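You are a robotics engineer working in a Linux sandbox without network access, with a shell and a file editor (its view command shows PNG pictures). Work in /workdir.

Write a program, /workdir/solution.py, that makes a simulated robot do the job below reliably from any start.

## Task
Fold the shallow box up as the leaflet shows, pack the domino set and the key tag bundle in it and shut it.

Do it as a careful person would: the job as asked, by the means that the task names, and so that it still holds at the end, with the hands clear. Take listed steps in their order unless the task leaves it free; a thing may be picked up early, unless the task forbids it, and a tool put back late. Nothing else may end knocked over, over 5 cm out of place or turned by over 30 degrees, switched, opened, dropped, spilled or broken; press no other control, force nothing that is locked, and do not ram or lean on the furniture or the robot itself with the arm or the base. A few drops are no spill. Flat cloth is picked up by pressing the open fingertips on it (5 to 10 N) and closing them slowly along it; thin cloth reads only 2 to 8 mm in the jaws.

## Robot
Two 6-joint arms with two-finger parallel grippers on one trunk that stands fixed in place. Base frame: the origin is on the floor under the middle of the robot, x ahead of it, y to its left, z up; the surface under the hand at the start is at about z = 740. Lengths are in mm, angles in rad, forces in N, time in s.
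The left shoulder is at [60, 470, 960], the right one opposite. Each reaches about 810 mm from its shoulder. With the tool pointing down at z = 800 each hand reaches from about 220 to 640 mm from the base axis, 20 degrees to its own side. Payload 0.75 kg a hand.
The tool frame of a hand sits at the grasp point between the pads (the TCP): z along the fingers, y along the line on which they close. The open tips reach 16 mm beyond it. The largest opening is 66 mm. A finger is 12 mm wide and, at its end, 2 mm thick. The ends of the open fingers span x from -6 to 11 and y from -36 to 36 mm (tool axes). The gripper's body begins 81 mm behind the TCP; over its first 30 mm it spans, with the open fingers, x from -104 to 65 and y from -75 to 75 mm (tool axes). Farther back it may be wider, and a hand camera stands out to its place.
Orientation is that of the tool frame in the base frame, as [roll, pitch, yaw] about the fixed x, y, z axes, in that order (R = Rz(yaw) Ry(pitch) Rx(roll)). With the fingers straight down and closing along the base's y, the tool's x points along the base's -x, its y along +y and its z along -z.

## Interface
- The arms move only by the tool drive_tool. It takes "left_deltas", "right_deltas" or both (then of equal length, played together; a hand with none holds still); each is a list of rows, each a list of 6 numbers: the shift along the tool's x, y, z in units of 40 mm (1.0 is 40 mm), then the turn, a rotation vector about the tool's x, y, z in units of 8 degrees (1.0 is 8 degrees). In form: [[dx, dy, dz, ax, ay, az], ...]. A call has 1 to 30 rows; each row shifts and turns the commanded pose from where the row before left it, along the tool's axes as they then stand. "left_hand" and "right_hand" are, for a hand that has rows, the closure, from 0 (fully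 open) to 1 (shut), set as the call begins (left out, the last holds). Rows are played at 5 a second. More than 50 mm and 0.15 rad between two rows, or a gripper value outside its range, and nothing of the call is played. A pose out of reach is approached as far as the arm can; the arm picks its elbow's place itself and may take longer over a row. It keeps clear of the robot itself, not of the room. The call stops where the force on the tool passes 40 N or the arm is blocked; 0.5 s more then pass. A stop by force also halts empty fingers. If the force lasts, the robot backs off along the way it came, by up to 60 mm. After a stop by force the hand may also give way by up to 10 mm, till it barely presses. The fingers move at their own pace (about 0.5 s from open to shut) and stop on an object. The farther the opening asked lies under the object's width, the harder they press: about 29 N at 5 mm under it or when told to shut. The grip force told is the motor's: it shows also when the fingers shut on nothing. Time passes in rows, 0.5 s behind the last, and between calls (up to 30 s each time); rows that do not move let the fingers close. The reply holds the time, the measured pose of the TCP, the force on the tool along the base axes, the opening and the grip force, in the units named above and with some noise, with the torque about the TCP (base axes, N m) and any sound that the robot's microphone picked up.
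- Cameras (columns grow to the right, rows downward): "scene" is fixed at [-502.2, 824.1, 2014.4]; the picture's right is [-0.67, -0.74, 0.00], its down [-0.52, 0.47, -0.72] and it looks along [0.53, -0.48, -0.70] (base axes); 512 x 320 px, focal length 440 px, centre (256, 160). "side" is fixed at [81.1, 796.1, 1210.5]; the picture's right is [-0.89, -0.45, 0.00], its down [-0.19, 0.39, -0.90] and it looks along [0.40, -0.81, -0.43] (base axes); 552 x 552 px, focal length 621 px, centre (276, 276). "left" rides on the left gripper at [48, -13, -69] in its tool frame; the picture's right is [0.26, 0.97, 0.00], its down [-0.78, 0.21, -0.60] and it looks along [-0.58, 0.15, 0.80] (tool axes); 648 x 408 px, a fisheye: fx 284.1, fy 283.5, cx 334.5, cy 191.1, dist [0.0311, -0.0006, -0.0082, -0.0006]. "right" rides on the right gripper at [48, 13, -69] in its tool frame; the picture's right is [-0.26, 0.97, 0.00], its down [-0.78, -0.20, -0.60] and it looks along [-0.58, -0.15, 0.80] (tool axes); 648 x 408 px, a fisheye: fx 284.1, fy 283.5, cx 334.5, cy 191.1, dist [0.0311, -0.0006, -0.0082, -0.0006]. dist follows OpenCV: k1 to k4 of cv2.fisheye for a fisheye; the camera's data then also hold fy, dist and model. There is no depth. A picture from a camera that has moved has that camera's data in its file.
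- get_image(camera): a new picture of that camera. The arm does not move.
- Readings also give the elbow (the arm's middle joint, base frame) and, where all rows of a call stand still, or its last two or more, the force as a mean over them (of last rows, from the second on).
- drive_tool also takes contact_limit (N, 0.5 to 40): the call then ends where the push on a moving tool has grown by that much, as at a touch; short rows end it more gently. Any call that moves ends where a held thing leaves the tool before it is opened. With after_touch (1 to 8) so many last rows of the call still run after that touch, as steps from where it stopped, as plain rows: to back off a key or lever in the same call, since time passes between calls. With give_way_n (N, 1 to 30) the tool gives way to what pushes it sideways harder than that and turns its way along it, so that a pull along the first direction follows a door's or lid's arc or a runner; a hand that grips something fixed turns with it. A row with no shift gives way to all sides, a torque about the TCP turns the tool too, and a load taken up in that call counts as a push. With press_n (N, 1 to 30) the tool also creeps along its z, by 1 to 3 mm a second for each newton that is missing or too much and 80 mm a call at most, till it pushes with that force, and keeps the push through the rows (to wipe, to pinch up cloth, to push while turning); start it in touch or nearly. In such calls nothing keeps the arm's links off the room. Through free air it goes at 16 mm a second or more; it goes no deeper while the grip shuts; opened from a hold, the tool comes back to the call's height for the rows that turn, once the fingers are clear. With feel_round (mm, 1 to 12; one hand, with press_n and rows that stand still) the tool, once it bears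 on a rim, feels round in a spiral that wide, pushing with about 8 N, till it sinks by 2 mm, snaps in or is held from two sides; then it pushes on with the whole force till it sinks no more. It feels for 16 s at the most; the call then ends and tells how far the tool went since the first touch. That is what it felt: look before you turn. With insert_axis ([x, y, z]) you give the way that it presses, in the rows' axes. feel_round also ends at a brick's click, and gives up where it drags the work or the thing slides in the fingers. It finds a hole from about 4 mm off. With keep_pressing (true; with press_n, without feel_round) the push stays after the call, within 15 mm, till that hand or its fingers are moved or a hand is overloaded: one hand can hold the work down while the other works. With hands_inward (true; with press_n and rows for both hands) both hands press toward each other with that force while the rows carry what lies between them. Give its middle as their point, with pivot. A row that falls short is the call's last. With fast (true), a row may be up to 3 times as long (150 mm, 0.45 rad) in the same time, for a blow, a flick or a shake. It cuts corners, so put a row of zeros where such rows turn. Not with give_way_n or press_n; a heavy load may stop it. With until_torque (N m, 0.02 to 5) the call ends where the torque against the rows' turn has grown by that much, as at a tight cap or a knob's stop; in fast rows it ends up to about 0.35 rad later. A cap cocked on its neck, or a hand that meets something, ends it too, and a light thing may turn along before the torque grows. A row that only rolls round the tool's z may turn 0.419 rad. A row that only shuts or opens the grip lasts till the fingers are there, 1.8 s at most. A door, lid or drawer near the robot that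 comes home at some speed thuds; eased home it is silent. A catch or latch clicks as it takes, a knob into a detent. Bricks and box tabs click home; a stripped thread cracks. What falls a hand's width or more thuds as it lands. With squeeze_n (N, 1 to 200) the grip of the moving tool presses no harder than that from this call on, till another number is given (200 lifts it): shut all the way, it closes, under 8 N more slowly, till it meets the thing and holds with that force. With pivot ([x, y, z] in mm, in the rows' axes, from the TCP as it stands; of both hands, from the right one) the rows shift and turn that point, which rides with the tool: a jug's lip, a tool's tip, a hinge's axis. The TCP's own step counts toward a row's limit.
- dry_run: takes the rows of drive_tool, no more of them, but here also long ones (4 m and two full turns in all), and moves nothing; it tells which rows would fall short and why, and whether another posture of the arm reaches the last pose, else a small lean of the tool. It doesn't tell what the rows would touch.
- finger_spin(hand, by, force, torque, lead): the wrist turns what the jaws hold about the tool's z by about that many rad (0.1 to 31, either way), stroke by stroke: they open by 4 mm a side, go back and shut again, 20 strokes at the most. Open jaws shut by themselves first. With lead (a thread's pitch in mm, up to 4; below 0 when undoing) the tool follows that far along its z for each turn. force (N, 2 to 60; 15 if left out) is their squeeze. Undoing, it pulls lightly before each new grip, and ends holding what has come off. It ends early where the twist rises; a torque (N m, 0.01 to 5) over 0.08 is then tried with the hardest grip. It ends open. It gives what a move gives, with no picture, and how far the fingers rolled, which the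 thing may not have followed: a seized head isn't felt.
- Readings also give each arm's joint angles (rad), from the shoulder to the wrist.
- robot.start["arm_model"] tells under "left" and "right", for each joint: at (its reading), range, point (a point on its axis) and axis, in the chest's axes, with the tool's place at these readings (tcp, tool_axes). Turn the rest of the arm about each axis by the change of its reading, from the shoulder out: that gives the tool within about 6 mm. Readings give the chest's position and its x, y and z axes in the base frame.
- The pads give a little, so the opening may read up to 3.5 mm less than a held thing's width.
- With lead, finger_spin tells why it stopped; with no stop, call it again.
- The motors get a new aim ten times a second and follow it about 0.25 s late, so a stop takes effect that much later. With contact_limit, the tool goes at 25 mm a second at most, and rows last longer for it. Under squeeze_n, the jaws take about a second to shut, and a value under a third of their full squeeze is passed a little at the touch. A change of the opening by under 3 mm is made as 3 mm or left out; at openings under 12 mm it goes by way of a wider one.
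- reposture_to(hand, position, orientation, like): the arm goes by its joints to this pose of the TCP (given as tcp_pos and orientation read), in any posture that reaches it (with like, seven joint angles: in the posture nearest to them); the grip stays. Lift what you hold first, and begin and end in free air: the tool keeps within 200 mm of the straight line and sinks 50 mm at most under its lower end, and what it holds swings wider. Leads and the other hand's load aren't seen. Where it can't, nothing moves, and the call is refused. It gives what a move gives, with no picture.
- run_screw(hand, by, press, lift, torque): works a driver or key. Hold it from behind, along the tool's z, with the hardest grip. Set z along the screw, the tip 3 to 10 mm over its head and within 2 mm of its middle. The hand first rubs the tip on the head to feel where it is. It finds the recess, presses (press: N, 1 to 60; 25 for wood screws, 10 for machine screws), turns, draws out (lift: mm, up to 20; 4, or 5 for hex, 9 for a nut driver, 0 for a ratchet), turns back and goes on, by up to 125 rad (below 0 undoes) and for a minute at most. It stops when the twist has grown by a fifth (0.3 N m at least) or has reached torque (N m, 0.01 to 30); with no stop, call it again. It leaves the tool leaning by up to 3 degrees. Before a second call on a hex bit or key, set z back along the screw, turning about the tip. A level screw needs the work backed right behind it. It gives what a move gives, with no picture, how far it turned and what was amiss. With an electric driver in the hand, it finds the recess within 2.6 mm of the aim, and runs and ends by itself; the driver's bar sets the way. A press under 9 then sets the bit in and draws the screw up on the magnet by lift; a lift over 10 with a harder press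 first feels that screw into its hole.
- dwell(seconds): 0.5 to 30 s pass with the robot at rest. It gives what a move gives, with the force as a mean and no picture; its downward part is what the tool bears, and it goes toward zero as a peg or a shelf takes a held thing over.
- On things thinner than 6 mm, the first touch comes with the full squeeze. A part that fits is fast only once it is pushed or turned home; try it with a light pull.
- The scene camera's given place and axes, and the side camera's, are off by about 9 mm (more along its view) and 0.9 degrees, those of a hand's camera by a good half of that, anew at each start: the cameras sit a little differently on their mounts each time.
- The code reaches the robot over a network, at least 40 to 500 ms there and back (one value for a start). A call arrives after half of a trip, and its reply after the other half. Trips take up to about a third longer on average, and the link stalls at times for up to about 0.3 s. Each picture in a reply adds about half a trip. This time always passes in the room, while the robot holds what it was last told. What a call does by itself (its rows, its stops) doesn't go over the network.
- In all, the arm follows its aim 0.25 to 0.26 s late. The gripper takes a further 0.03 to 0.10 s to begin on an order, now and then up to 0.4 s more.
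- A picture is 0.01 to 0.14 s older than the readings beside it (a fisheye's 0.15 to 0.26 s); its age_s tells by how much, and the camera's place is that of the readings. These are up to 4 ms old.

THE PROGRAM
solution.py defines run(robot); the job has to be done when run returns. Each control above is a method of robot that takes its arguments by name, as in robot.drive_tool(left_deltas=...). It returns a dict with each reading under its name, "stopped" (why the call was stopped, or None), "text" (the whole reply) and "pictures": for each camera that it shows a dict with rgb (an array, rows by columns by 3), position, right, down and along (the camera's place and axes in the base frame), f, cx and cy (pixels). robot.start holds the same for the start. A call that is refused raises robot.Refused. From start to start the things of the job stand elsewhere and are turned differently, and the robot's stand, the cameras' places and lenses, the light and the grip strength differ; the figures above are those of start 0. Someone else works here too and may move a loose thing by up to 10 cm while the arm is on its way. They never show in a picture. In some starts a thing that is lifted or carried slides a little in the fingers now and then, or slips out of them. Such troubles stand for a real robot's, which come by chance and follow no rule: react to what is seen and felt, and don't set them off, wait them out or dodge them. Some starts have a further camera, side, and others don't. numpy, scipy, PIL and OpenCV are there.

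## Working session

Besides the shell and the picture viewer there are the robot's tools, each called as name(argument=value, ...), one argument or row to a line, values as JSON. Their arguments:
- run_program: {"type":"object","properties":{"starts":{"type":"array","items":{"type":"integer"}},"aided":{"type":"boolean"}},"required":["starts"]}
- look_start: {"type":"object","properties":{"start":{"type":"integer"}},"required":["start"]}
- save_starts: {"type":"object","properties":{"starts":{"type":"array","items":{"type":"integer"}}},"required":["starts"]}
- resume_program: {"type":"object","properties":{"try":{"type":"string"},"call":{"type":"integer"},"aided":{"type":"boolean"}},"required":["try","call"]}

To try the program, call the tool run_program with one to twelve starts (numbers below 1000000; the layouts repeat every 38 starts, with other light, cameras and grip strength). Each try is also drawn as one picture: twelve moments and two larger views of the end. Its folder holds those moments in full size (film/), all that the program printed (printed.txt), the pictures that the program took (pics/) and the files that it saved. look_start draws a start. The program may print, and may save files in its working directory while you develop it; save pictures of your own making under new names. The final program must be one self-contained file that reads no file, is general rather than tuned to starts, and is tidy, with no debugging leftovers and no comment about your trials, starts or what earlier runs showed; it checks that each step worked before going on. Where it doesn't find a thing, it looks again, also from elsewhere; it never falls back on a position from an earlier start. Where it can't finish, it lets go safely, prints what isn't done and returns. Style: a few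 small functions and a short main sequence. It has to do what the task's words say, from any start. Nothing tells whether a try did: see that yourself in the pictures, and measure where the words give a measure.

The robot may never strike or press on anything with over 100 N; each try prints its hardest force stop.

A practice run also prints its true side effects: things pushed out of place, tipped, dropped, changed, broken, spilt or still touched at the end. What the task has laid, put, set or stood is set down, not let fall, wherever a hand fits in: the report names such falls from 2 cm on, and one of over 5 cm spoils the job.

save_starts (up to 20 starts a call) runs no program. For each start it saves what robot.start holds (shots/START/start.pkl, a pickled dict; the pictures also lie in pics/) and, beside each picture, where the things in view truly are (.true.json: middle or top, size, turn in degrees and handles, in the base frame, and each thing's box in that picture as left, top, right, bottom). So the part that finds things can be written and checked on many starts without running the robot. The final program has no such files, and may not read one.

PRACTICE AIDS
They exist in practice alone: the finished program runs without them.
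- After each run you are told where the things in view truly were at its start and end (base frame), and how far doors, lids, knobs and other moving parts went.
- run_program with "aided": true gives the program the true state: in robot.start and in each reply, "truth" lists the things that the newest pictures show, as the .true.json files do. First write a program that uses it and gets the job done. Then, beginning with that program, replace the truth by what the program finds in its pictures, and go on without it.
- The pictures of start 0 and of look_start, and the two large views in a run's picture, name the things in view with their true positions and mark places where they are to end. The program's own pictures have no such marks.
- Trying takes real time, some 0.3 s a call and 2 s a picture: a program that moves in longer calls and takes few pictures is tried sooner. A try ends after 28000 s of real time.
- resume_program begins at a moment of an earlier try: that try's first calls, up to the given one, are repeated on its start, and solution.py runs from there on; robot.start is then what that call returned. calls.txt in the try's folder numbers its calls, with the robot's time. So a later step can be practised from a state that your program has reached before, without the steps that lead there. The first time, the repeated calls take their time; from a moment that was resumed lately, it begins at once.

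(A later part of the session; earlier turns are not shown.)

```bash
cd /workdir; wc dev/*.py | tail -50
```

```text
   16    43   885 dev/cam.py
   16    37  1354 dev/e1.py
   17    37   996 dev/e10.py
   16    54   955 dev/e11.py
   25    79  1812 dev/e12.py
   15    55   926 dev/e13.py
   14    51   866 dev/e14.py
   23    68  1608 dev/e15.py
   15    37   949 dev/e16.py
   20    53  1255 dev/e17.py
   15    40   921 dev/e18.py
   10    29   498 dev/e19.py
   17    42   936 dev/e2.py
   13    42   776 dev/e20.py
   22    64  1389 dev/e21.py
   13    36   965 dev/e22.py
   11    27   541 dev/e23.py
   12    38   749 dev/e24.py
   10    24   450 dev/e25.py
   15    35   776 dev/e26.py
   15    68   917 dev/e27.py
   12    65   913 dev/e28.py
   11    26   491 dev/e29.py
   14    32   731 dev/e3.py
   15    37   862 dev/e30.py
   10    23   562 dev/e31.py
   16    32   772 dev/e4.py
   21    61  1624 dev/e5.py
   13    36   605 dev/e6.py
   22    67  1454 dev/e7.py
   20    55  1410 dev/e8.py
   18    60  1161 dev/e9.py
   27    86  1641 dev/kin.py
   60   256  3259 dev/lib0.py
   82   374  5332 dev/lib1.py
  123   625  8742 dev/lib2.py
  127   441  9545 dev/ops1.py
  921  3235 59628 total
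```

```bash
cd /workdir; cat dev/kin.py dev/lib2.py
```

```text
import numpy as np
from scipy.spatial.transform import Rotation as Rot
SIDE={'left':1,'right':-1}
UPPER,FORE,HAND,BEND=305.9,300.,199.8,0.1974
QLO=np.array([-3.05,-1.81,0.035,-3.05,-1.83,-3.05]); QHI=np.array([3.05,1.22,3.1,3.05,2.19,3.05])
def rot(i,a):
    c,s=np.cos(a),np.sin(a); R=np.eye(3); j,k=(i+1)%3,(i+2)%3
    R[j,j]=R[k,k]=c; R[k,j]=s; R[j,k]=-s; return R
TOOL=np.array([[0,0,1.],[0,1,0],[-1,0,0]])
def fk(h,q):
    s=SIDE[h]; o=np.array([60.,470*s,960]); R=rot(2,-s*q[0]); ax=[np.array([0,0,-s*1.]),R[:,1],R[:,1]]
    e=o+R@rot(1,q[1]+BEND)@[0,0,UPPER]; R=R@rot(1,q[1]+q[2]-np.pi/2); w=e+R[:,0]*FORE
    ax.append(-s*R[:,0]); R=R@rot(0,-s*q[3]); ax.append(R[:,1]); R=R@rot(1,q[4]); ax.append(-s*R[:,0]); R=R@rot(0,-s*q[5])
    return w+R[:,0]*HAND,R@TOOL,np.array([o,o,e,w,w,w]),np.array(ax)
def jac(h,q,p=None):
    t,R,o,ax=fk(h,q); return np.r_[np.cross(ax,(t if p is None else p)-o).T,ax.T]
def ik(h,p,R,near=None):
    s=SIDE[h]; w=p-R[:,2]*HAND-[60,470*s,960]; d=np.linalg.norm(w)
    if d>UPPER+FORE-1: return None
    q0=-s*np.arctan2(w[1],w[0]); up=np.pi/2-np.arctan2(w[2],np.hypot(w[0],w[1]))-np.arccos((UPPER**2+d*d-FORE**2)/(2*UPPER*d))
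    q1=up-BEND; q2=np.pi-np.arccos((UPPER**2+FORE**2-d*d)/(2*UPPER*FORE))+BEND
    M=(rot(2,-s*q0)@rot(1,q1+q2-np.pi/2)).T@R@TOOL.T
    b=np.arccos(np.clip(M[0,0],-1,1)); a=-s*np.arctan2(M[1,0],-M[2,0]); c=-s*np.arctan2(M[0,1],M[0,2])
    wr=lambda x:(x+np.pi)%(2*np.pi)-np.pi
    Q=np.array([[q0,q1,q2,a,b,c],[q0,q1,q2,wr(a+np.pi),-b,wr(c+np.pi)]])
    return Q[0] if near is None else Q[np.abs(Q-near).sum(1).argmin()]
def joints(r,h): return np.delete(r[h+'_joint angles'],2)
import numpy as np, pickle, os, time
from scipy.spatial import cKDTree
rad=np.radians
A=lambda *v:np.array(v,float)
def rv(v): return Rot.from_rotvec(v).as_matrix()
def lg(R): return Rot.from_matrix(R).as_rotvec()
def Rz(a): return rv([0,0,rad(a)])
DOWN=np.diag([-1.,1,-1]); U,V,Z=np.eye(3)
def ori(az=0,tilt=0,yaw=0):
    a=rad(az); return rv(rad(tilt)*np.array([np.sin(a),-np.cos(a),0]))@Rz(yaw)@DOWN
KP=np.array([46,300,280,25,200,15]); FRIC=np.array([2.6,12.8,6.5,3.5,3.8,2])/1000
def sag(h,q):
    t,R,o,ax=fk(h,q); lev=lambda j,p:np.cross(p-o[j],[0,0,-1])@ax[j]
    g=lambda j:(0.75*lev(j,o[3]+R[:,2]*90)+(j<3)*0.7*lev(j,(o[2]+o[3])/2)+(j<2)*0.8*lev(j,(o[1]+o[2])/2))*0.0098
    return np.array([0,-.0032*g(1),-.0022*g(2),0,0,0])
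class W:
    def __init__(s,p,R=None,at=None,F=(0,0,0)): s.p=np.array(p,float); s.R=R; s.at=at; s.F=np.array(F,float)
TIP=A(2.5,0,16)
def tip(y): return A(2.5,y,16)
_n=np.linspace(0,1,9); _G=np.array([(a,b,c) for a in _n for b in _n for c in _n if (a in(0,1))+(b in(0,1))+(c in(0,1))>=1])
def _box(*r): r=np.array(r,float); return r[:,0]+_G*(r[:,1]-r[:,0])
_R=np.linspace(0,1,17)
def hull(h,w):
    f=_G[:,2:]; P={}
    fin=_box((-6,11),(0,2),(16,16))*f+(1-f)*_box((-22,23),(0,33),(-64,-64)); fin=np.r_[fin,_box((-20,20),(0,33),(-83,-64))[::3]]+[0,w/2,0]
    return dict(fin=np.r_[fin,fin*[1,-1,1]],rail=np.r_[_box((-20,16),(-75,0),(-100,-81)),_box((-20,16),(0,75),(-100,-81))],d405=_box((-107,-30),(-21,21),(-123,-95)),fish=_box((25,63),A(-10,10)-13*SIDE[h],(-90,-62)),motor=_box((-25,30),(-28,28),(-215,-100)))
def body(h,q,w):
    t,R,o,_=fk(h,q); P={k:t+v@R.T for k,v in hull(h,w).items()}
    P['arm']=np.concatenate([np.linspace(o[2],o[3],25)+d*25 for d in np.r_[np.eye(3),-np.eye(3)]]); return P
class Bot:
    def __init__(s,robot):
        s.r=robot; s.last=robot and robot.start; s.log=[]; s.n=0; s.cmd={}; s.des={}; s.sg={}; s.F={}; s.at={}; s.q={}; s.v={}; s.w={'left':66,'right':66}
        s.dq={'left':rad([.2,.2,-.2,-1.1,.4,-2.6]),'right':rad([0,-.1,0,.7,-.8,-2.7])}; s.O=A(0,0,740); s.B=np.eye(3); s.tag=''; s.fail=0
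    KEEP=('cmd','des','sg','F','at','q','v','w','O','B')
    def place(s,x,y,yaw): s.O=A(x,y,740); s.B=Rz(yaw)
    def meas(s,h): return fk(h,joints(s.last,h)+s.dq[h])[:2] if s.r else s.des[h]
    def here(s,h,at=None):
        p,R=s.meas(h); return (p+R@(s.at[h] if at is None else at)-s.O)@s.B
    def want(s,h):
        p,R=s.des[h]; return (p+R@s.at[h]-s.O)@s.B
    def force(s,h): return np.array(s.last[h+'_force'])@s.B if s.r else A(0,0,0)
    def torque(s,h): return np.array(s.last[h+'_ft_torque'])@s.B if s.r else A(0,0,0)
    def width(s,h): return s.last[h+'_width'] if s.r else s.w[h]
    def jump(s,h,w):
        at=TIP if w.at is None else np.array(w.at); R=s.B@w.R; p=s.O+s.B@w.p-R@at; q=ik(h,p,R); assert q is not None,(s.tag,h,p)
        qm=q-s.dq[h]; pc,Rc=fk(h,qm+sag(h,q))[:2]; assert (qm>QLO).all() and (qm<QHI).all(),(s.tag,h,qm)
        if s.r: s.last=s.r.reposture_to(hand=h,position=pc.tolist(),orientation=Rot.from_matrix(Rc).as_euler('xyz').tolist(),like=np.insert(qm,2,0).tolist())
        s.cmd[h]=(pc,Rc); s.des[h]=(p,R); s.sg[h]=np.zeros(6); s.F[h]=np.zeros(3); s.at[h]=at; s.q[h]=s.v[h]=q; s.rec()
    def check(s,Q):
        n=max(len(v) for v in Q.values()); worst={}
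        def note(k,d,lim,x=''):
            if d<lim and d<worst.get(k,(1e9,))[0]: worst[k]=(round(float(d),2 if abs(d)<1 else 0),x)
        for i in sorted({*range(0,n,2),n-1}):
            q={h:Q[h][i] if h in Q else s.q[h] for h in s.q}; P={h:body(h,q[h],s.w[h]) for h in q}
            for h in Q:
                note(h[0]+' reach',606-np.linalg.norm(np.subtract(*fk(h,q[h])[2][[3,0]])),10); note(h[0]+' joint',min((q[h]-QLO).min(),(QHI-q[h]).min()),.15,q[h].round(1)); note(h[0]+' wrist',abs(q[h][4]),.2)
                for k,X in P[h].items():
                    note(h[0]+' plate',np.maximum(X[:,0]-182,X[:,2]-834).min(),10,k); note(h[0]+' leaflet',(615+.4*(X[:,2]-740)-X[:,0]).min(),0,k)
                    if k!='fin': note(h[0]+' table',X[:,2].min()-743,8,k)
            if len(P)==2 and np.linalg.norm(P['left']['rail'][0]-P['right']['rail'][0])<420:
                for k,X in P['left'].items():
                    T=cKDTree(X)
                    for k2,Y in P['right'].items(): note('hands',T.query(Y,distance_upper_bound=30)[0].min(),15,k+'-'+k2)
        if worst: print('!',s.tag,worst)
    def go(s,left=None,right=None,step=30,turn=6,hold=0,grip={},**kw):
        w={h:(list(v) if isinstance(v,list) else [v]) for h,v in(('left',left),('right',right)) if v is not None}
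        m=max(len(v) for v in w.values()); n=np.ones(m,int); seg={}
        for h,v in w.items():
            v+=[v[-1]]*(m-len(v)); (p,R),F,at=s.des[h],s.F[h],s.at[h]; seg[h]=[]
            for i,x in enumerate(v):
                R1=R if x.R is None else s.B@x.R; at=at if x.at is None else np.array(x.at); a=p+R@at; t=lg(R.T@R1); b=s.O+s.B@x.p
                n[i]=max(n[i],np.ceil(np.linalg.norm(b-a)/step),np.ceil(np.degrees(np.linalg.norm(t))/turn))
                seg[h].append((a,b,R,t,at,F,s.B@x.F)); p,R,F=b-R1@at,R1,s.B@x.F
            s.at[h]=at
        rows={}; Q={}
        for h in w:
            rows[h]=[s.cmd[h]]; q,sg=s.q[h],s.sg[h]; Q[h]=[]
            for (a,b,R0,t,at,F0,F1),k in zip(seg[h],n):
                for f in np.arange(1,k+1)/k:
                    R=R0@rv(t*f); x=a+(b-a)*f; p=x-R@at; F=F0+(F1-F0)*f; q1=ik(h,p,R,q)
                    assert q1 is not None and (q1>QLO).all() and (q1<QHI).all() and abs(q1-q).max()<.6,(s.tag,h,x.round(),R[:,2].round(2),q.round(2),q1)
                    q=q1; v=q+jac(h,q,x)[:3].T@F/1000/KP; sg=np.clip(sg+(v-s.v.get(h,v))/.002,-1,1); s.v[h]=v; Q[h].append(q)
                    rows[h].append(fk(h,v-s.dq[h]+sag(h,q)+sg*FRIC)[:2])
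            s.cmd[h]=rows[h][-1]; s.q[h]=q; s.sg[h]=sg; s.des[h]=(p,R); s.F[h]=F
        s.w.update({h:max(g,0) for h,g in grip.items()})
        if not s.r: return s.check(Q)
        path={h:r[1:]+[r[-1]]*hold for h,r in rows.items()}; at={h:r[0] for h,r in rows.items()}
        while len(path[h]):
            D={h:[(R0.T@(p1-p0),lg(R0.T@R1)) for (p0,R0),(p1,R1) in zip([at[h]]+r,r)] for h,r in path.items()}
            K=np.max([[np.ceil(max(np.linalg.norm(d)/48,np.linalg.norm(t)/.145,.01)) for d,t in r] for r in D.values()],0).astype(int); n=(K.cumsum()<=30).sum()
            a={h+'_deltas':[np.r_[rv(-t*j/k)@d/40/k,np.degrees(t)/8/k].tolist() for (d,t),k in zip(r[:n],K) for j in range(k)] for h,r in D.items()}
            s.last=s.r.drive_tool(**a,**{h+'_hand':1-g/66 for h,g in grip.items()},**kw); stop=s.last['stopped']; s.rec()
            assert 'out of reach' not in s.last['text'],s.last['text'][-400:]
            for l in s.last['text'].split('\n'):
                if 'sound' in l or 'click' in l: print('   SOUND',s.n,l[:150])
            if stop:
                print('STOP',s.n,s.tag,stop[:90])
                if 'left the tool' not in stop: raise SystemExit
                n=(K.cumsum()<int(stop.split()[3])).sum(); path={g:path.get(g,[s.cmd[g]]*len(path[h]))[n:] for g in s.cmd}
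                at={g:fk(g,joints(s.last,g)+sag(g,s.q[g]))[:2] for g in s.cmd}
            else: at={h:r[n-1] for h,r in path.items()}; path={h:r[n:] for h,r in path.items()}
    def wait(s,t):
        if s.r: s.last=s.r.dwell(seconds=t); s.rec()
    def rec(s,**k):
        s.n+=1
        if s.r: s.log.append(dict(n=s.n,**{a:getattr(s,a).copy() for a in s.KEEP},r={k:v for k,v in s.last.items() if k not in('pictures','arm_model')},**k))
    def resume(s,run,n=None):
        L=pickle.load(open(f'/workdir/runs/{run}/log.pkl','rb')); n=n or len(L); l=L[n-1]; s.last=l['r']
        for a in s.KEEP: setattr(s,a,l[a])
        s.log=[{}]*n; s.n=n
    def pic(s,cam,tag=''):
        r=s.r.get_image(camera=cam); s.rec(pic=r['pictures'][cam],cam=cam,tag=tag,truth=r.get('truth')); return r
    def save(s):
        if s.r: pickle.dump(s.log,open('log.pkl','wb'))
    def look(s,tag,cam='side',hs=(),sync=False):
        if not s.r: return {}
        r=s.pic(cam,tag); I=lambda v:str(np.round(v).astype(int).tolist()).replace(' ','')
        ab=lambda n:''.join(w[0] for w in n.split()[2:]).upper() if n!='shallow box lid' else 'lid'
        o={ab(t['name']):round(t['now']) for t in r['truth'] if 'now' in t}; b=[t for t in r['truth'] if t['name']=='shallow box']
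        print(s.n,tag,*[f"{h[0]}{I(s.here(h))} e{I(s.here(h)-s.want(h))} F{I(s.force(h))} w{s.width(h):.0f}" for h in hs],*[f'{k}{v}' for k,v in sorted(o.items()) if abs(v)>1],f"box{I(b[0]['centre'])} {b[0]['yaw']:.0f} {b[0]['tilt']}" if b else '')
        if sync and b: s.place(*b[0]['centre'][:2],b[0]['yaw'])
        return o
np.set_printoptions(suppress=True,formatter={'float':lambda v:f'{v:g}'})
```

```bash
cd /workdir; cat dev/ops1.py dev/e22.py dev/e29.py dev/e30.py dev/e31.py
```

```text
def hold(b,h,u,v,az,tilt=35,f=21,yaw=None):
    b.tag='hold'; R=ori(az,tilt,az if yaw is None else yaw); p=A(u,v,3); at=A(2.5-6*np.clip(R[2,0]*5,-1,1),0,16)
    b.go(**{h:[W(p+[0,0,75],R,at),W(p+[0,0,8])]},grip={h:0},turn=8,squeeze_n=200); b.go(**{h:[W(p),W(p,F=[0,0,-f])]},step=4,hold=1)
def unhold(b,h,up=70):
    p=b.want(h); b.go(**{h:[W(p),W(p+[0,0,up])]})
class Flap:
    def __init__(s,H,o,L,yaw):
        s.H=A(*H,1.5); s.o=np.array(o,float); s.L=L; s.a=np.cross(o,Z); s.R0=ori(0,0,yaw); s.sg=np.sign(s.R0[:,1]@o)
    def R(s,f): return rv(s.a*rad(f))@s.R0
    def d(s,t): return np.cos(rad(t))*s.o+np.sin(rad(t))*Z
    def pt(s,r,t,n=0): return s.H+r*s.d(t)+n*s.d(t-90)
def prise(b,h,f,top=44,look=None):
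    b.tag='prise'; w0=min(66,f.L+16); w=f.L-1; at=lambda w:tip(-f.sg*(w/2+1)); P=A(0,0,-19); p=f.pt(-8,0,-1.5); t=-5.4*58/w0
    b.go(**{h:[W(p+[0,0,70],f.R(t),at(w0)),W(p+[0,0,9])]},grip={h:w0},turn=8,squeeze_n=200); b.go(**{h:[W(p+2*Z),W(p+2*Z,F=P)]},step=4,hold=1); C=[]
    for i in range(12 if b.r else 0):
        cop=-1000*b.torque(h)@f.a/b.force(h)[2]; C.append(round(cop))
        if cop>5: break
        t+=.45; b.go(**{h:W(p+2*Z*max(0,1-i/4),f.R(t),F=P)})
    d0=b.here(h,at(w0))[2]-b.here(h,tip(f.sg*(w0/2+1)))[2]; p=f.pt(-2,0,-1.5)
    b.go(**{h:W(p,f.R(t),at(w),P)},grip={h:f.L-3.5},squeeze_n=22,hold=4); w=b.width(h); q=b.here(h,at(w)); d1=q[2]-b.here(h,tip(f.sg*(w/2+1)))[2]
    if b.r: print(C,round(t,1),round(d0,1),round(d1,1),'w-L',round(w-f.L,1),b.last[h+'_grip_force'],(q-p).round(1),b.force(h).round())
    p[:2]=q[:2]; b.go(**{h:W(p,f.R(top),at(w),P)},grip={h:f.L-9},squeeze_n=10,turn=2.5)
    if b.r: print('   w-L',round(b.width(h)-f.L,1),b.last[h+'_grip_force'])
    b.go(**{h:[W(p,at=at(w0),F=P*.6),W(p,f.R(5),F=P*.6),W(p),W(p+[0,0,70])]},grip={h:w0},squeeze_n=200,turn=7)
def sweep(b,h,f,t0,t1,yaw,push=12,tilt=8,look=None,over=0):
    b.tag='sweep'; R0=ori(0,0,yaw); at=A(8 if R0[:,0]@f.o<0 else -5,0,16)
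    def at_angle(t):
        R=rv(f.a*rad(-tilt*np.clip((150-t)/60,0,1)))@R0; face=rv(f.a*rad(10))@R[:,2]
        tau=22+t; extra=-push*np.clip((t-t1+22)/22,0,1)*Z; d=np.interp(t,[0,30,110,140],[8,11,9,3-over])
        if t<100-tilt: return W(f.pt(f.L,t,1.5)+d*face,R,at,tau/f.L*f.d(t+90)-3*np.cos(rad(t))*f.d(t))
        return W(f.pt(f.L-d,t,1.5),R,at,tau/(f.L-d)*f.d(t+90)+extra)
    x=at_angle(t0); p=x.p; p[2]=max(p[2],6); s=p+8*f.o
    b.go(**{h:[W(s+[0,0,65],x.R,at),W(s+[0,0,12])]},grip={h:0},turn=8)
    b.go(**{h:[W(s),W(p)]+[at_angle(t) for t in np.linspace(t0+6,t1,int((t1-t0)/6))]},step=8,hold=1)
    if look: b.look(f'swept',look,[h])
    x=at_angle(t1); b.wait(10)
    if look: b.look(f'held',look,[h])
    b.go(**{h:[W(f.pt(f.L-6,t,1.5),F=(t-90)/20*f.d(t+90)) for t in np.linspace(t1-10,95,5)]+[W(f.pt(f.L-6,76,3)),W(f.pt(f.L+45,84,8))]})
def ear(b,h,s,e,yaw,top=150,look=None,side=90,r=36,lean=0,t0=-18):
    b.tag=f'ear{s}{e}'; R0=ori(-90*e,lean,yaw)
    def P(t,sd,hh=21,r=r):
        S=rv(V*s*rad(90-sd)); T=Rz(s*e*t); return W(A(s*76.5,e*78.2,1.5)+S@(T@A(0,e*r,0)+[0,0,hh]),S@T@R0,TIP)
    b.go(**{h:[P(t0,side,75),P(t0,side)]},grip={h:58},turn=8,squeeze_n=200)
    b.go(**{h:P(t0,side)},grip={h:0},hold=2)
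    T=[t0,top]
    for a,c in zip(T,T[1:]):
        b.go(**{h:[P(t,91) for t in np.linspace(a,c,int((c-a)/8)+2)]},turn=8,hold=1)
        b.wait(8)
        if look: b.look(f'twist {c}',look,[h])
    b.go(**{h:[P(t,91) for t in np.linspace(top,90,9)]},turn=8); b.go(**{h:[P(90,91),P(90,91),P(90,91,80)]},grip={h:22})
def seat(b,h,f,R,w,N=5,look=None):
    b.tag='seat'; at=tip(f.sg*w/2); e=f.pt(f.L,0,1.5); n=-N*f.o
    b.go(**{h:[W(e+7*f.o+[0,0,70],R,at),W(e+7*f.o+[0,0,6])]},grip={h:w},turn=8,squeeze_n=200)
    b.go(**{h:[W(e+7*f.o,F=-2*Z),W(e+7*f.o-Z,F=-3*Z)]},step=3,hold=1); e[2]=np.clip(b.here(h)[2],-2,3)
    if look: b.look('touch',look,[h])
    b.go(**{h:[W(e+3*f.o,F=-Z),W(e,F=n/2),W(e,F=n)]+[W(e+z*Z,F=n) for z in (.4,.8,1.2,1.6,2,2.4,2.8,2.8,1)]+[W(e,F=n-4*Z),W(e,F=n-7*Z)]},hold=1)
    if look: b.look('seated',look,[h])
    return e
def roll_pt(psi,r=35,wall=90):
    d=lambda t:A(0,-np.cos(rad(t)),np.sin(rad(t)))
    return A(0,-81.6,1.5)+49.9*d(wall)+6.9*d(wall+psi/2)+r*d(wall+psi)+1.5*d(wall+psi-90),d(wall+psi+90)

def raise_front(b,h,t0,psi0,w,look=None):
    f=Flap((0,-138.4),-V,47.1,0)
    def E(t,w=0):
        psi=min(psi0+.67*(t-t0),psi0+27); p,n=roll_pt(psi,47.1,t); tilt=np.interp(t+psi,[15,88,132],[-30,-25,0]); d=np.interp(t-t0,[0,30,90],[6,12,16]) if t0==0 else 15; k=np.clip((t+psi-tilt-117)/10,0,1)
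        edge=p+d*f.R(tilt+27)[:,2]+2*f.R(tilt)[:,1]*f.sg; deep=roll_pt(psi,47.1-d,t)[0]-2*n
        return W(edge+k*(deep-edge),f.R(tilt),tip(-f.sg*w/2),(.5+t/60)*f.d(t+90)-2*np.cos(rad(t))*f.d(t))
    b.tag='wall'; p=E(0).p; b.go(**{h:[W(p+[0,-8,70],f.R(-30),TIP),W(p+[0,-8,10])]},grip={h:0},turn=8); b.go(**{h:[W(p-8*V),E(0)]},step=5)
    b.go(**{h:[E(t) for t in np.arange(3,61,3)]})
    b.go(**{h:[E(t,w) for t in np.arange(63,91,3)]},grip={h:w})
def front_pt(a,psi,r,wall=90):
    d=lambda t:A(0,-np.cos(rad(t)),np.sin(rad(t)))
    return A(0,-81.6,1.5)+49.9*d(wall)+6.9*d(wall+a)+r*d(wall+psi)+1.5*d(wall+psi-90)
def roll(b,h,look=None):
    f=Flap((0,-138.4),-V,47.1,0); L=lambda t:look and b.look(t,look,[h]); w=20; inner,outer=tip(-f.sg*w/2),tip(f.sg*w/2); n=lambda psi:f.d(psi+180)
    raise_front(b,h,0,15,w); L('wall 90')
    b.go(**{h:[W(front_pt(16,t,32),f.R(-25*(t-45)/20),inner,4*n(t)) for t in (50,55,60,65)]},hold=1); L('both')
    for a,psi,tilt,F in ((20,65,-33,(5,-11)),(45,90,-22,(4,-11)),(70,115,-10,(2,-9)),(92,132,0,(1,-7))):
        b.go(**{h:W(front_pt(a,psi,11),f.R(tilt),outer,(0,*F))},step=3,turn=4,hold=1); L(f'a {a}')
    b.wait(8); L('held'); b.go(**{h:[W(front_pt(60,95,11)),W([0,-85,110])]},step=12); L('rest')

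def tuck(b,h,look=None):
    b.tag='tuck'; f=Flap((0,-81.6),-V,49.9,0); L=lambda t:look and b.look(t,look,[h]); inner,outer=lambda w:tip(-f.sg*w/2),lambda w:tip(f.sg*w/2)
    p=f.pt(40,40,5); b.go(**{h:[W(p+[0,-55,65],f.R(-40),outer(66)),W(p)]},grip={h:66},turn=8,squeeze_n=200)
    b.go(**{h:[W(f.pt(40,t,1.5),F=max(0,t-50)/10*f.d(t+90)) for t in range(45,91,9)]},hold=1); L('wall')
    p=f.pt(40,90,1.5)
    for w,tilt,z,F in ((55,-40,41,0),(45,-32,41,0),(42,-14,37,-2),(38,0,32,-2),(33,0,20,-4),(33,0,5,-3)):
        b.go(**{h:W([0,-83.1,z],f.R(tilt),outer(w),(0,1,F))},grip={h:w},turn=4,step=5,hold=1)
        if w<35: L(f'w {w}')
    b.go(**{h:W([0,-78.5,5],None,TIP)},grip={h:0},step=6,hold=3); L('pinch')
    b.go(**{h:W([0,-78.5,5],F=-4*Z)},grip={h:11},hold=3); L('ease')
    b.go(**{h:[W([0,-78.5,6]),W([0,-78.5,6]),W([0,-78,100])]},grip={h:40}); L('rest')
def push_ear(b,h,s,R,look=None):
    b.tag=f'back ear{s}'; at=A(2.5,0,2); H=A(76.5*s,78.2,49); d=lambda t:A(-s*np.sin(rad(t)),np.cos(rad(t)),0)
    P=lambda t,F,r=36:W(H+r*d(t)-10*d(t+90),R,at,F*d(t+90))
    p=P(-66,0).p; b.go(**{h:[W(p+60*Z,R,at),W(p)]},grip={h:0},turn=8)
    b.go(**{h:[P(t,np.clip((t+50)/25,0,2)) for t in range(-56,165,10)]+[P(166,3)]},hold=1); b.wait(9)
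    if look: b.look('held',look,[h])
    b.go(**{h:[P(t,(t-90)/35) for t in range(150,80,-15)]+[W(P(85,0).p+70*Z)]})
def clamp(b,h):
    b.tag='clamp'; b.go(**{h:[W([0,-78,110],ori(0,0,0),TIP),W([0,-78,28])]},grip={h:30},turn=8); b.go(**{h:W([0,-78,28])},grip={h:0},hold=3); b.go(**{h:W([0,-78,28],F=-10*Z)})
def unclamp(b,h):
    b.go(**{h:W([0,-78,28])},grip={h:30},hold=2); b.go(**{h:W([0,-78,110])})
def pack(b,h,c,yaw,width,v):
    b.tag='pack'; p=(A(*c[:2],740)-b.O)@b.B; yaw=(yaw-np.degrees(np.arctan2(b.B[1,0],b.B[0,0]))+90)%180-90
    b.go(**{h:[W(b.want(h)*[1,1,0]+120*Z),W(p+120*Z,ori(0,0,yaw),TIP),W(p+12*Z)]},grip={h:66},turn=8,hold=1); b.go(**{h:W(p+12*Z)},grip={h:0},squeeze_n=200,hold=3); w=b.width(h)
    b.go(**{h:[W(p+110*Z),W([0,v,110],ori(0,0,0)),W([0,v,40])]},turn=8); b.go(**{h:W([0,v,14])},step=6,hold=1); b.look('down','side',[h])
    b.go(**{h:W([0,v,14])},grip={h:w+7},hold=2); b.go(**{h:W([0,v,110])})
def lift_lid(b,h,look=None):
    b.tag='lift lid'; f=Flap((0,81.6),V,203,0); L=lambda t:look and b.look(t,look,[h]); P=lambda t,r=18,lead=0:W(f.pt(203,t)+r*f.d(t+103),f.R(t+13+lead),TIP)
    b.go(**{h:[P(0,100),P(0)]},grip={h:30},turn=8); b.go(**{h:P(0)},grip={h:0},hold=2); L('pinch')
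    b.go(**{h:[P(t,lead=min(t/3,5)) for t in range(4,41,4)]}); b.wait(6); L('lifted')
    b.go(**{h:[P(t,lead=3) for t in (35,30,26)]}); b.go(**{h:[P(26),P(26),P(26,70)]},grip={h:30}); L('rest')
def shut(b,h,g,look=None):
    b.tag='shut'; f=Flap((0,81.6),V,203,90); L=lambda t:look and b.look(t,look,[h]); R=f.R(-35); face=f.R(-35+16)[:,2]; at=A(-5,0,16) if R[:,0]@V>0 else A(8,0,16)
    def E(t):
        d=np.interp(t,[20,50,70],[14,20,35]); k=np.clip((t-60)/10,0,1); edge=f.pt(202,t)+d*face; deep=f.pt(202-d,t,1.5)
        return W(edge+k*(deep-edge),R,at,1.3*f.d(t+90)-1.0*np.cos(rad(t))*f.d(t))
    p=E(18).p; b.go(**{h:[W(b.want(h)+[0,40,10]),W(p+[0,40,60],R,at),W(p+[0,15,0])]},grip={h:0},turn=8)
    b.go(**{h:[E(t) for t in range(18,61,3)]}); L('60'); b.go(**{h:[E(t) for t in range(63,91,3)]}); L('90')
    lid=Flap((0,81.6),V,153,90); lid.H=A(0,81.6,51.7); P=lambda t,F=1.8:W(lid.pt(117,90+t,1.5),R,at,F*lid.d(180+t*.6+36))
    b.go(**{h:[P(t) for t in range(5,26,5)]}); b.wait(6); L('25'); unclamp(b,g); b.go(**{g:W([0,-200,120])}); L('free')
    for a in (45,65,80,90):
        b.go(**{h:[P(t) for t in range(a-10,a+1,5)]},hold=1); L(f'lid {a}')
    b.go(**{h:P(90,12)},hold=2); L('press'); b.wait(8); L('held')
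    b.go(**{h:[P(90,0),W(P(90).p+20*Z)]},step=4); L('up'); b.go(**{h:W(P(90).p+[0,100,150])}); L('rest')
def drag(b,h,x,y,yaw,grab=(0,0),R=None):
    b.tag='drag'; g=A(*grab,0); R=ori(-90*SIDE[h],30,-90*SIDE[h]) if R is None else R
    b.go(**{h:[W(g+[0,0,70],R,TIP),W(g+[0,0,10])]},grip={h:66},turn=8); b.go(**{h:[W(g+[0,0,3]),W(g+[0,0,3],F=[0,0,-10])]},step=4)
    b.place(x,y,yaw); b.go(**{h:W(g+[0,0,3],R,F=[0,0,-10])},step=10,turn=2,hold=1); b.go(**{h:[W(g+[0,0,3]),W(g+[0,0,70])]})
def run(robot):
    b=Bot(robot); b.place(425,19,-1.3)
    try:
        b.jump('left',W([0,180,150],ori(0,0,-90))); b.jump('right',W([0,-100,120],ori(90,30,90)))
        drag(b,'right',400,-85,0,(0,-40)); b.look('dragged',sync=True)
        for h,f in (('right',Flap((76.5,-58),U,49.8,90)),('right',Flap((-76.5,-58),-U,49.8,90)),('right',Flap((0,-138.4),-V,47.1,0)),('left',Flap((72,222),U,41.3,-90)),('left',Flap((-72,222),-U,41.3,-90)),('left',Flap((0,284.6),V,40.4,0))):
            prise(b,h,f); b.look('rest',sync=True)
    finally: b.save()
if __name__=='__main__': run(None)
def run(robot):
    b=Bot(robot); b.resume('035_start0',64)
    try:
        hold(b,'left',0,64,-90,40,yaw=0)
        for s in (1,-1):
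            sweep(b,'right',Flap((76.5*s,-58),s*U,49.8,90),18,163,0,tilt=0 if s>0 else 8)
        b.look('rest',sync=True)
        ear(b,'right',1,-1,90,152,side=94,t0=-25); ear(b,'right',-1,-1,-90,152,side=94,t0=-25); b.look('rest',sync=True)
        roll(b,'right','side'); tuck(b,'right','side')
    finally: b.save()
if __name__=='__main__': run(None)
def run(robot):
    b=Bot(robot); b.resume('051_start0',136)
    try:
        p=b.want('left'); b.go(left=[W(p),W(p+[0,30,60]),W([0,260,120],ori(0,0,0))]); 
        hold(b,'right',0,160,90,40,yaw=0)
        for s in (1,-1): sweep(b,'left',Flap((72*s,245),s*U,41.3,90),18,163,0,tilt=0 if s>0 else 8)
        b.look('rest',sync=True)
        b.jump('left',W([0,300,110],ori(0,0,90)))
        sweep(b,'left',Flap((0,284.6),V,40.4,0),17,163,90,tilt=8); b.look('rest',sync=True)
        p=b.want('right'); b.go(right=[W(p),W(p+[0,-40,70]),W([0,-78,110],ori(0,0,0),TIP)],grip={'right':40})
        b.go(right=W([0,-78,25])); b.go(right=W([0,-78,25]),grip={'right':0},hold=3); b.go(right=W([0,-78,25],F=-10*Z))
        for s in (1,-1): push_ear(b,'left',s,ori(-55,18,90),'side')
        b.look('rest',sync=True)
    finally: b.save()
if __name__=='__main__': run(None)
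def run(robot):
    b=Bot(robot); b.resume('052_start0',169)
    try:
        b.go(left=W([0,200,150],ori(0,0,0)))
        b.place(400,-35,0); b.go(right=W([0,-78,25],ori(0,0,0),F=-2*Z),step=8,hold=1); unclamp(b,'right'); b.look('moved',sync=True)
        pack(b,'right',(440,-317),-164,45,-24); b.go(right=W([0,-200,120]))
        pack(b,'left',(505,373),163,40,34); b.go(left=W([0,250,120])); b.look('packed',sync=True)
        clamp(b,'right'); lift_lid(b,'left','side'); shut(b,'left','right','side')
    finally: b.save()
if __name__=='__main__': run(None)
```

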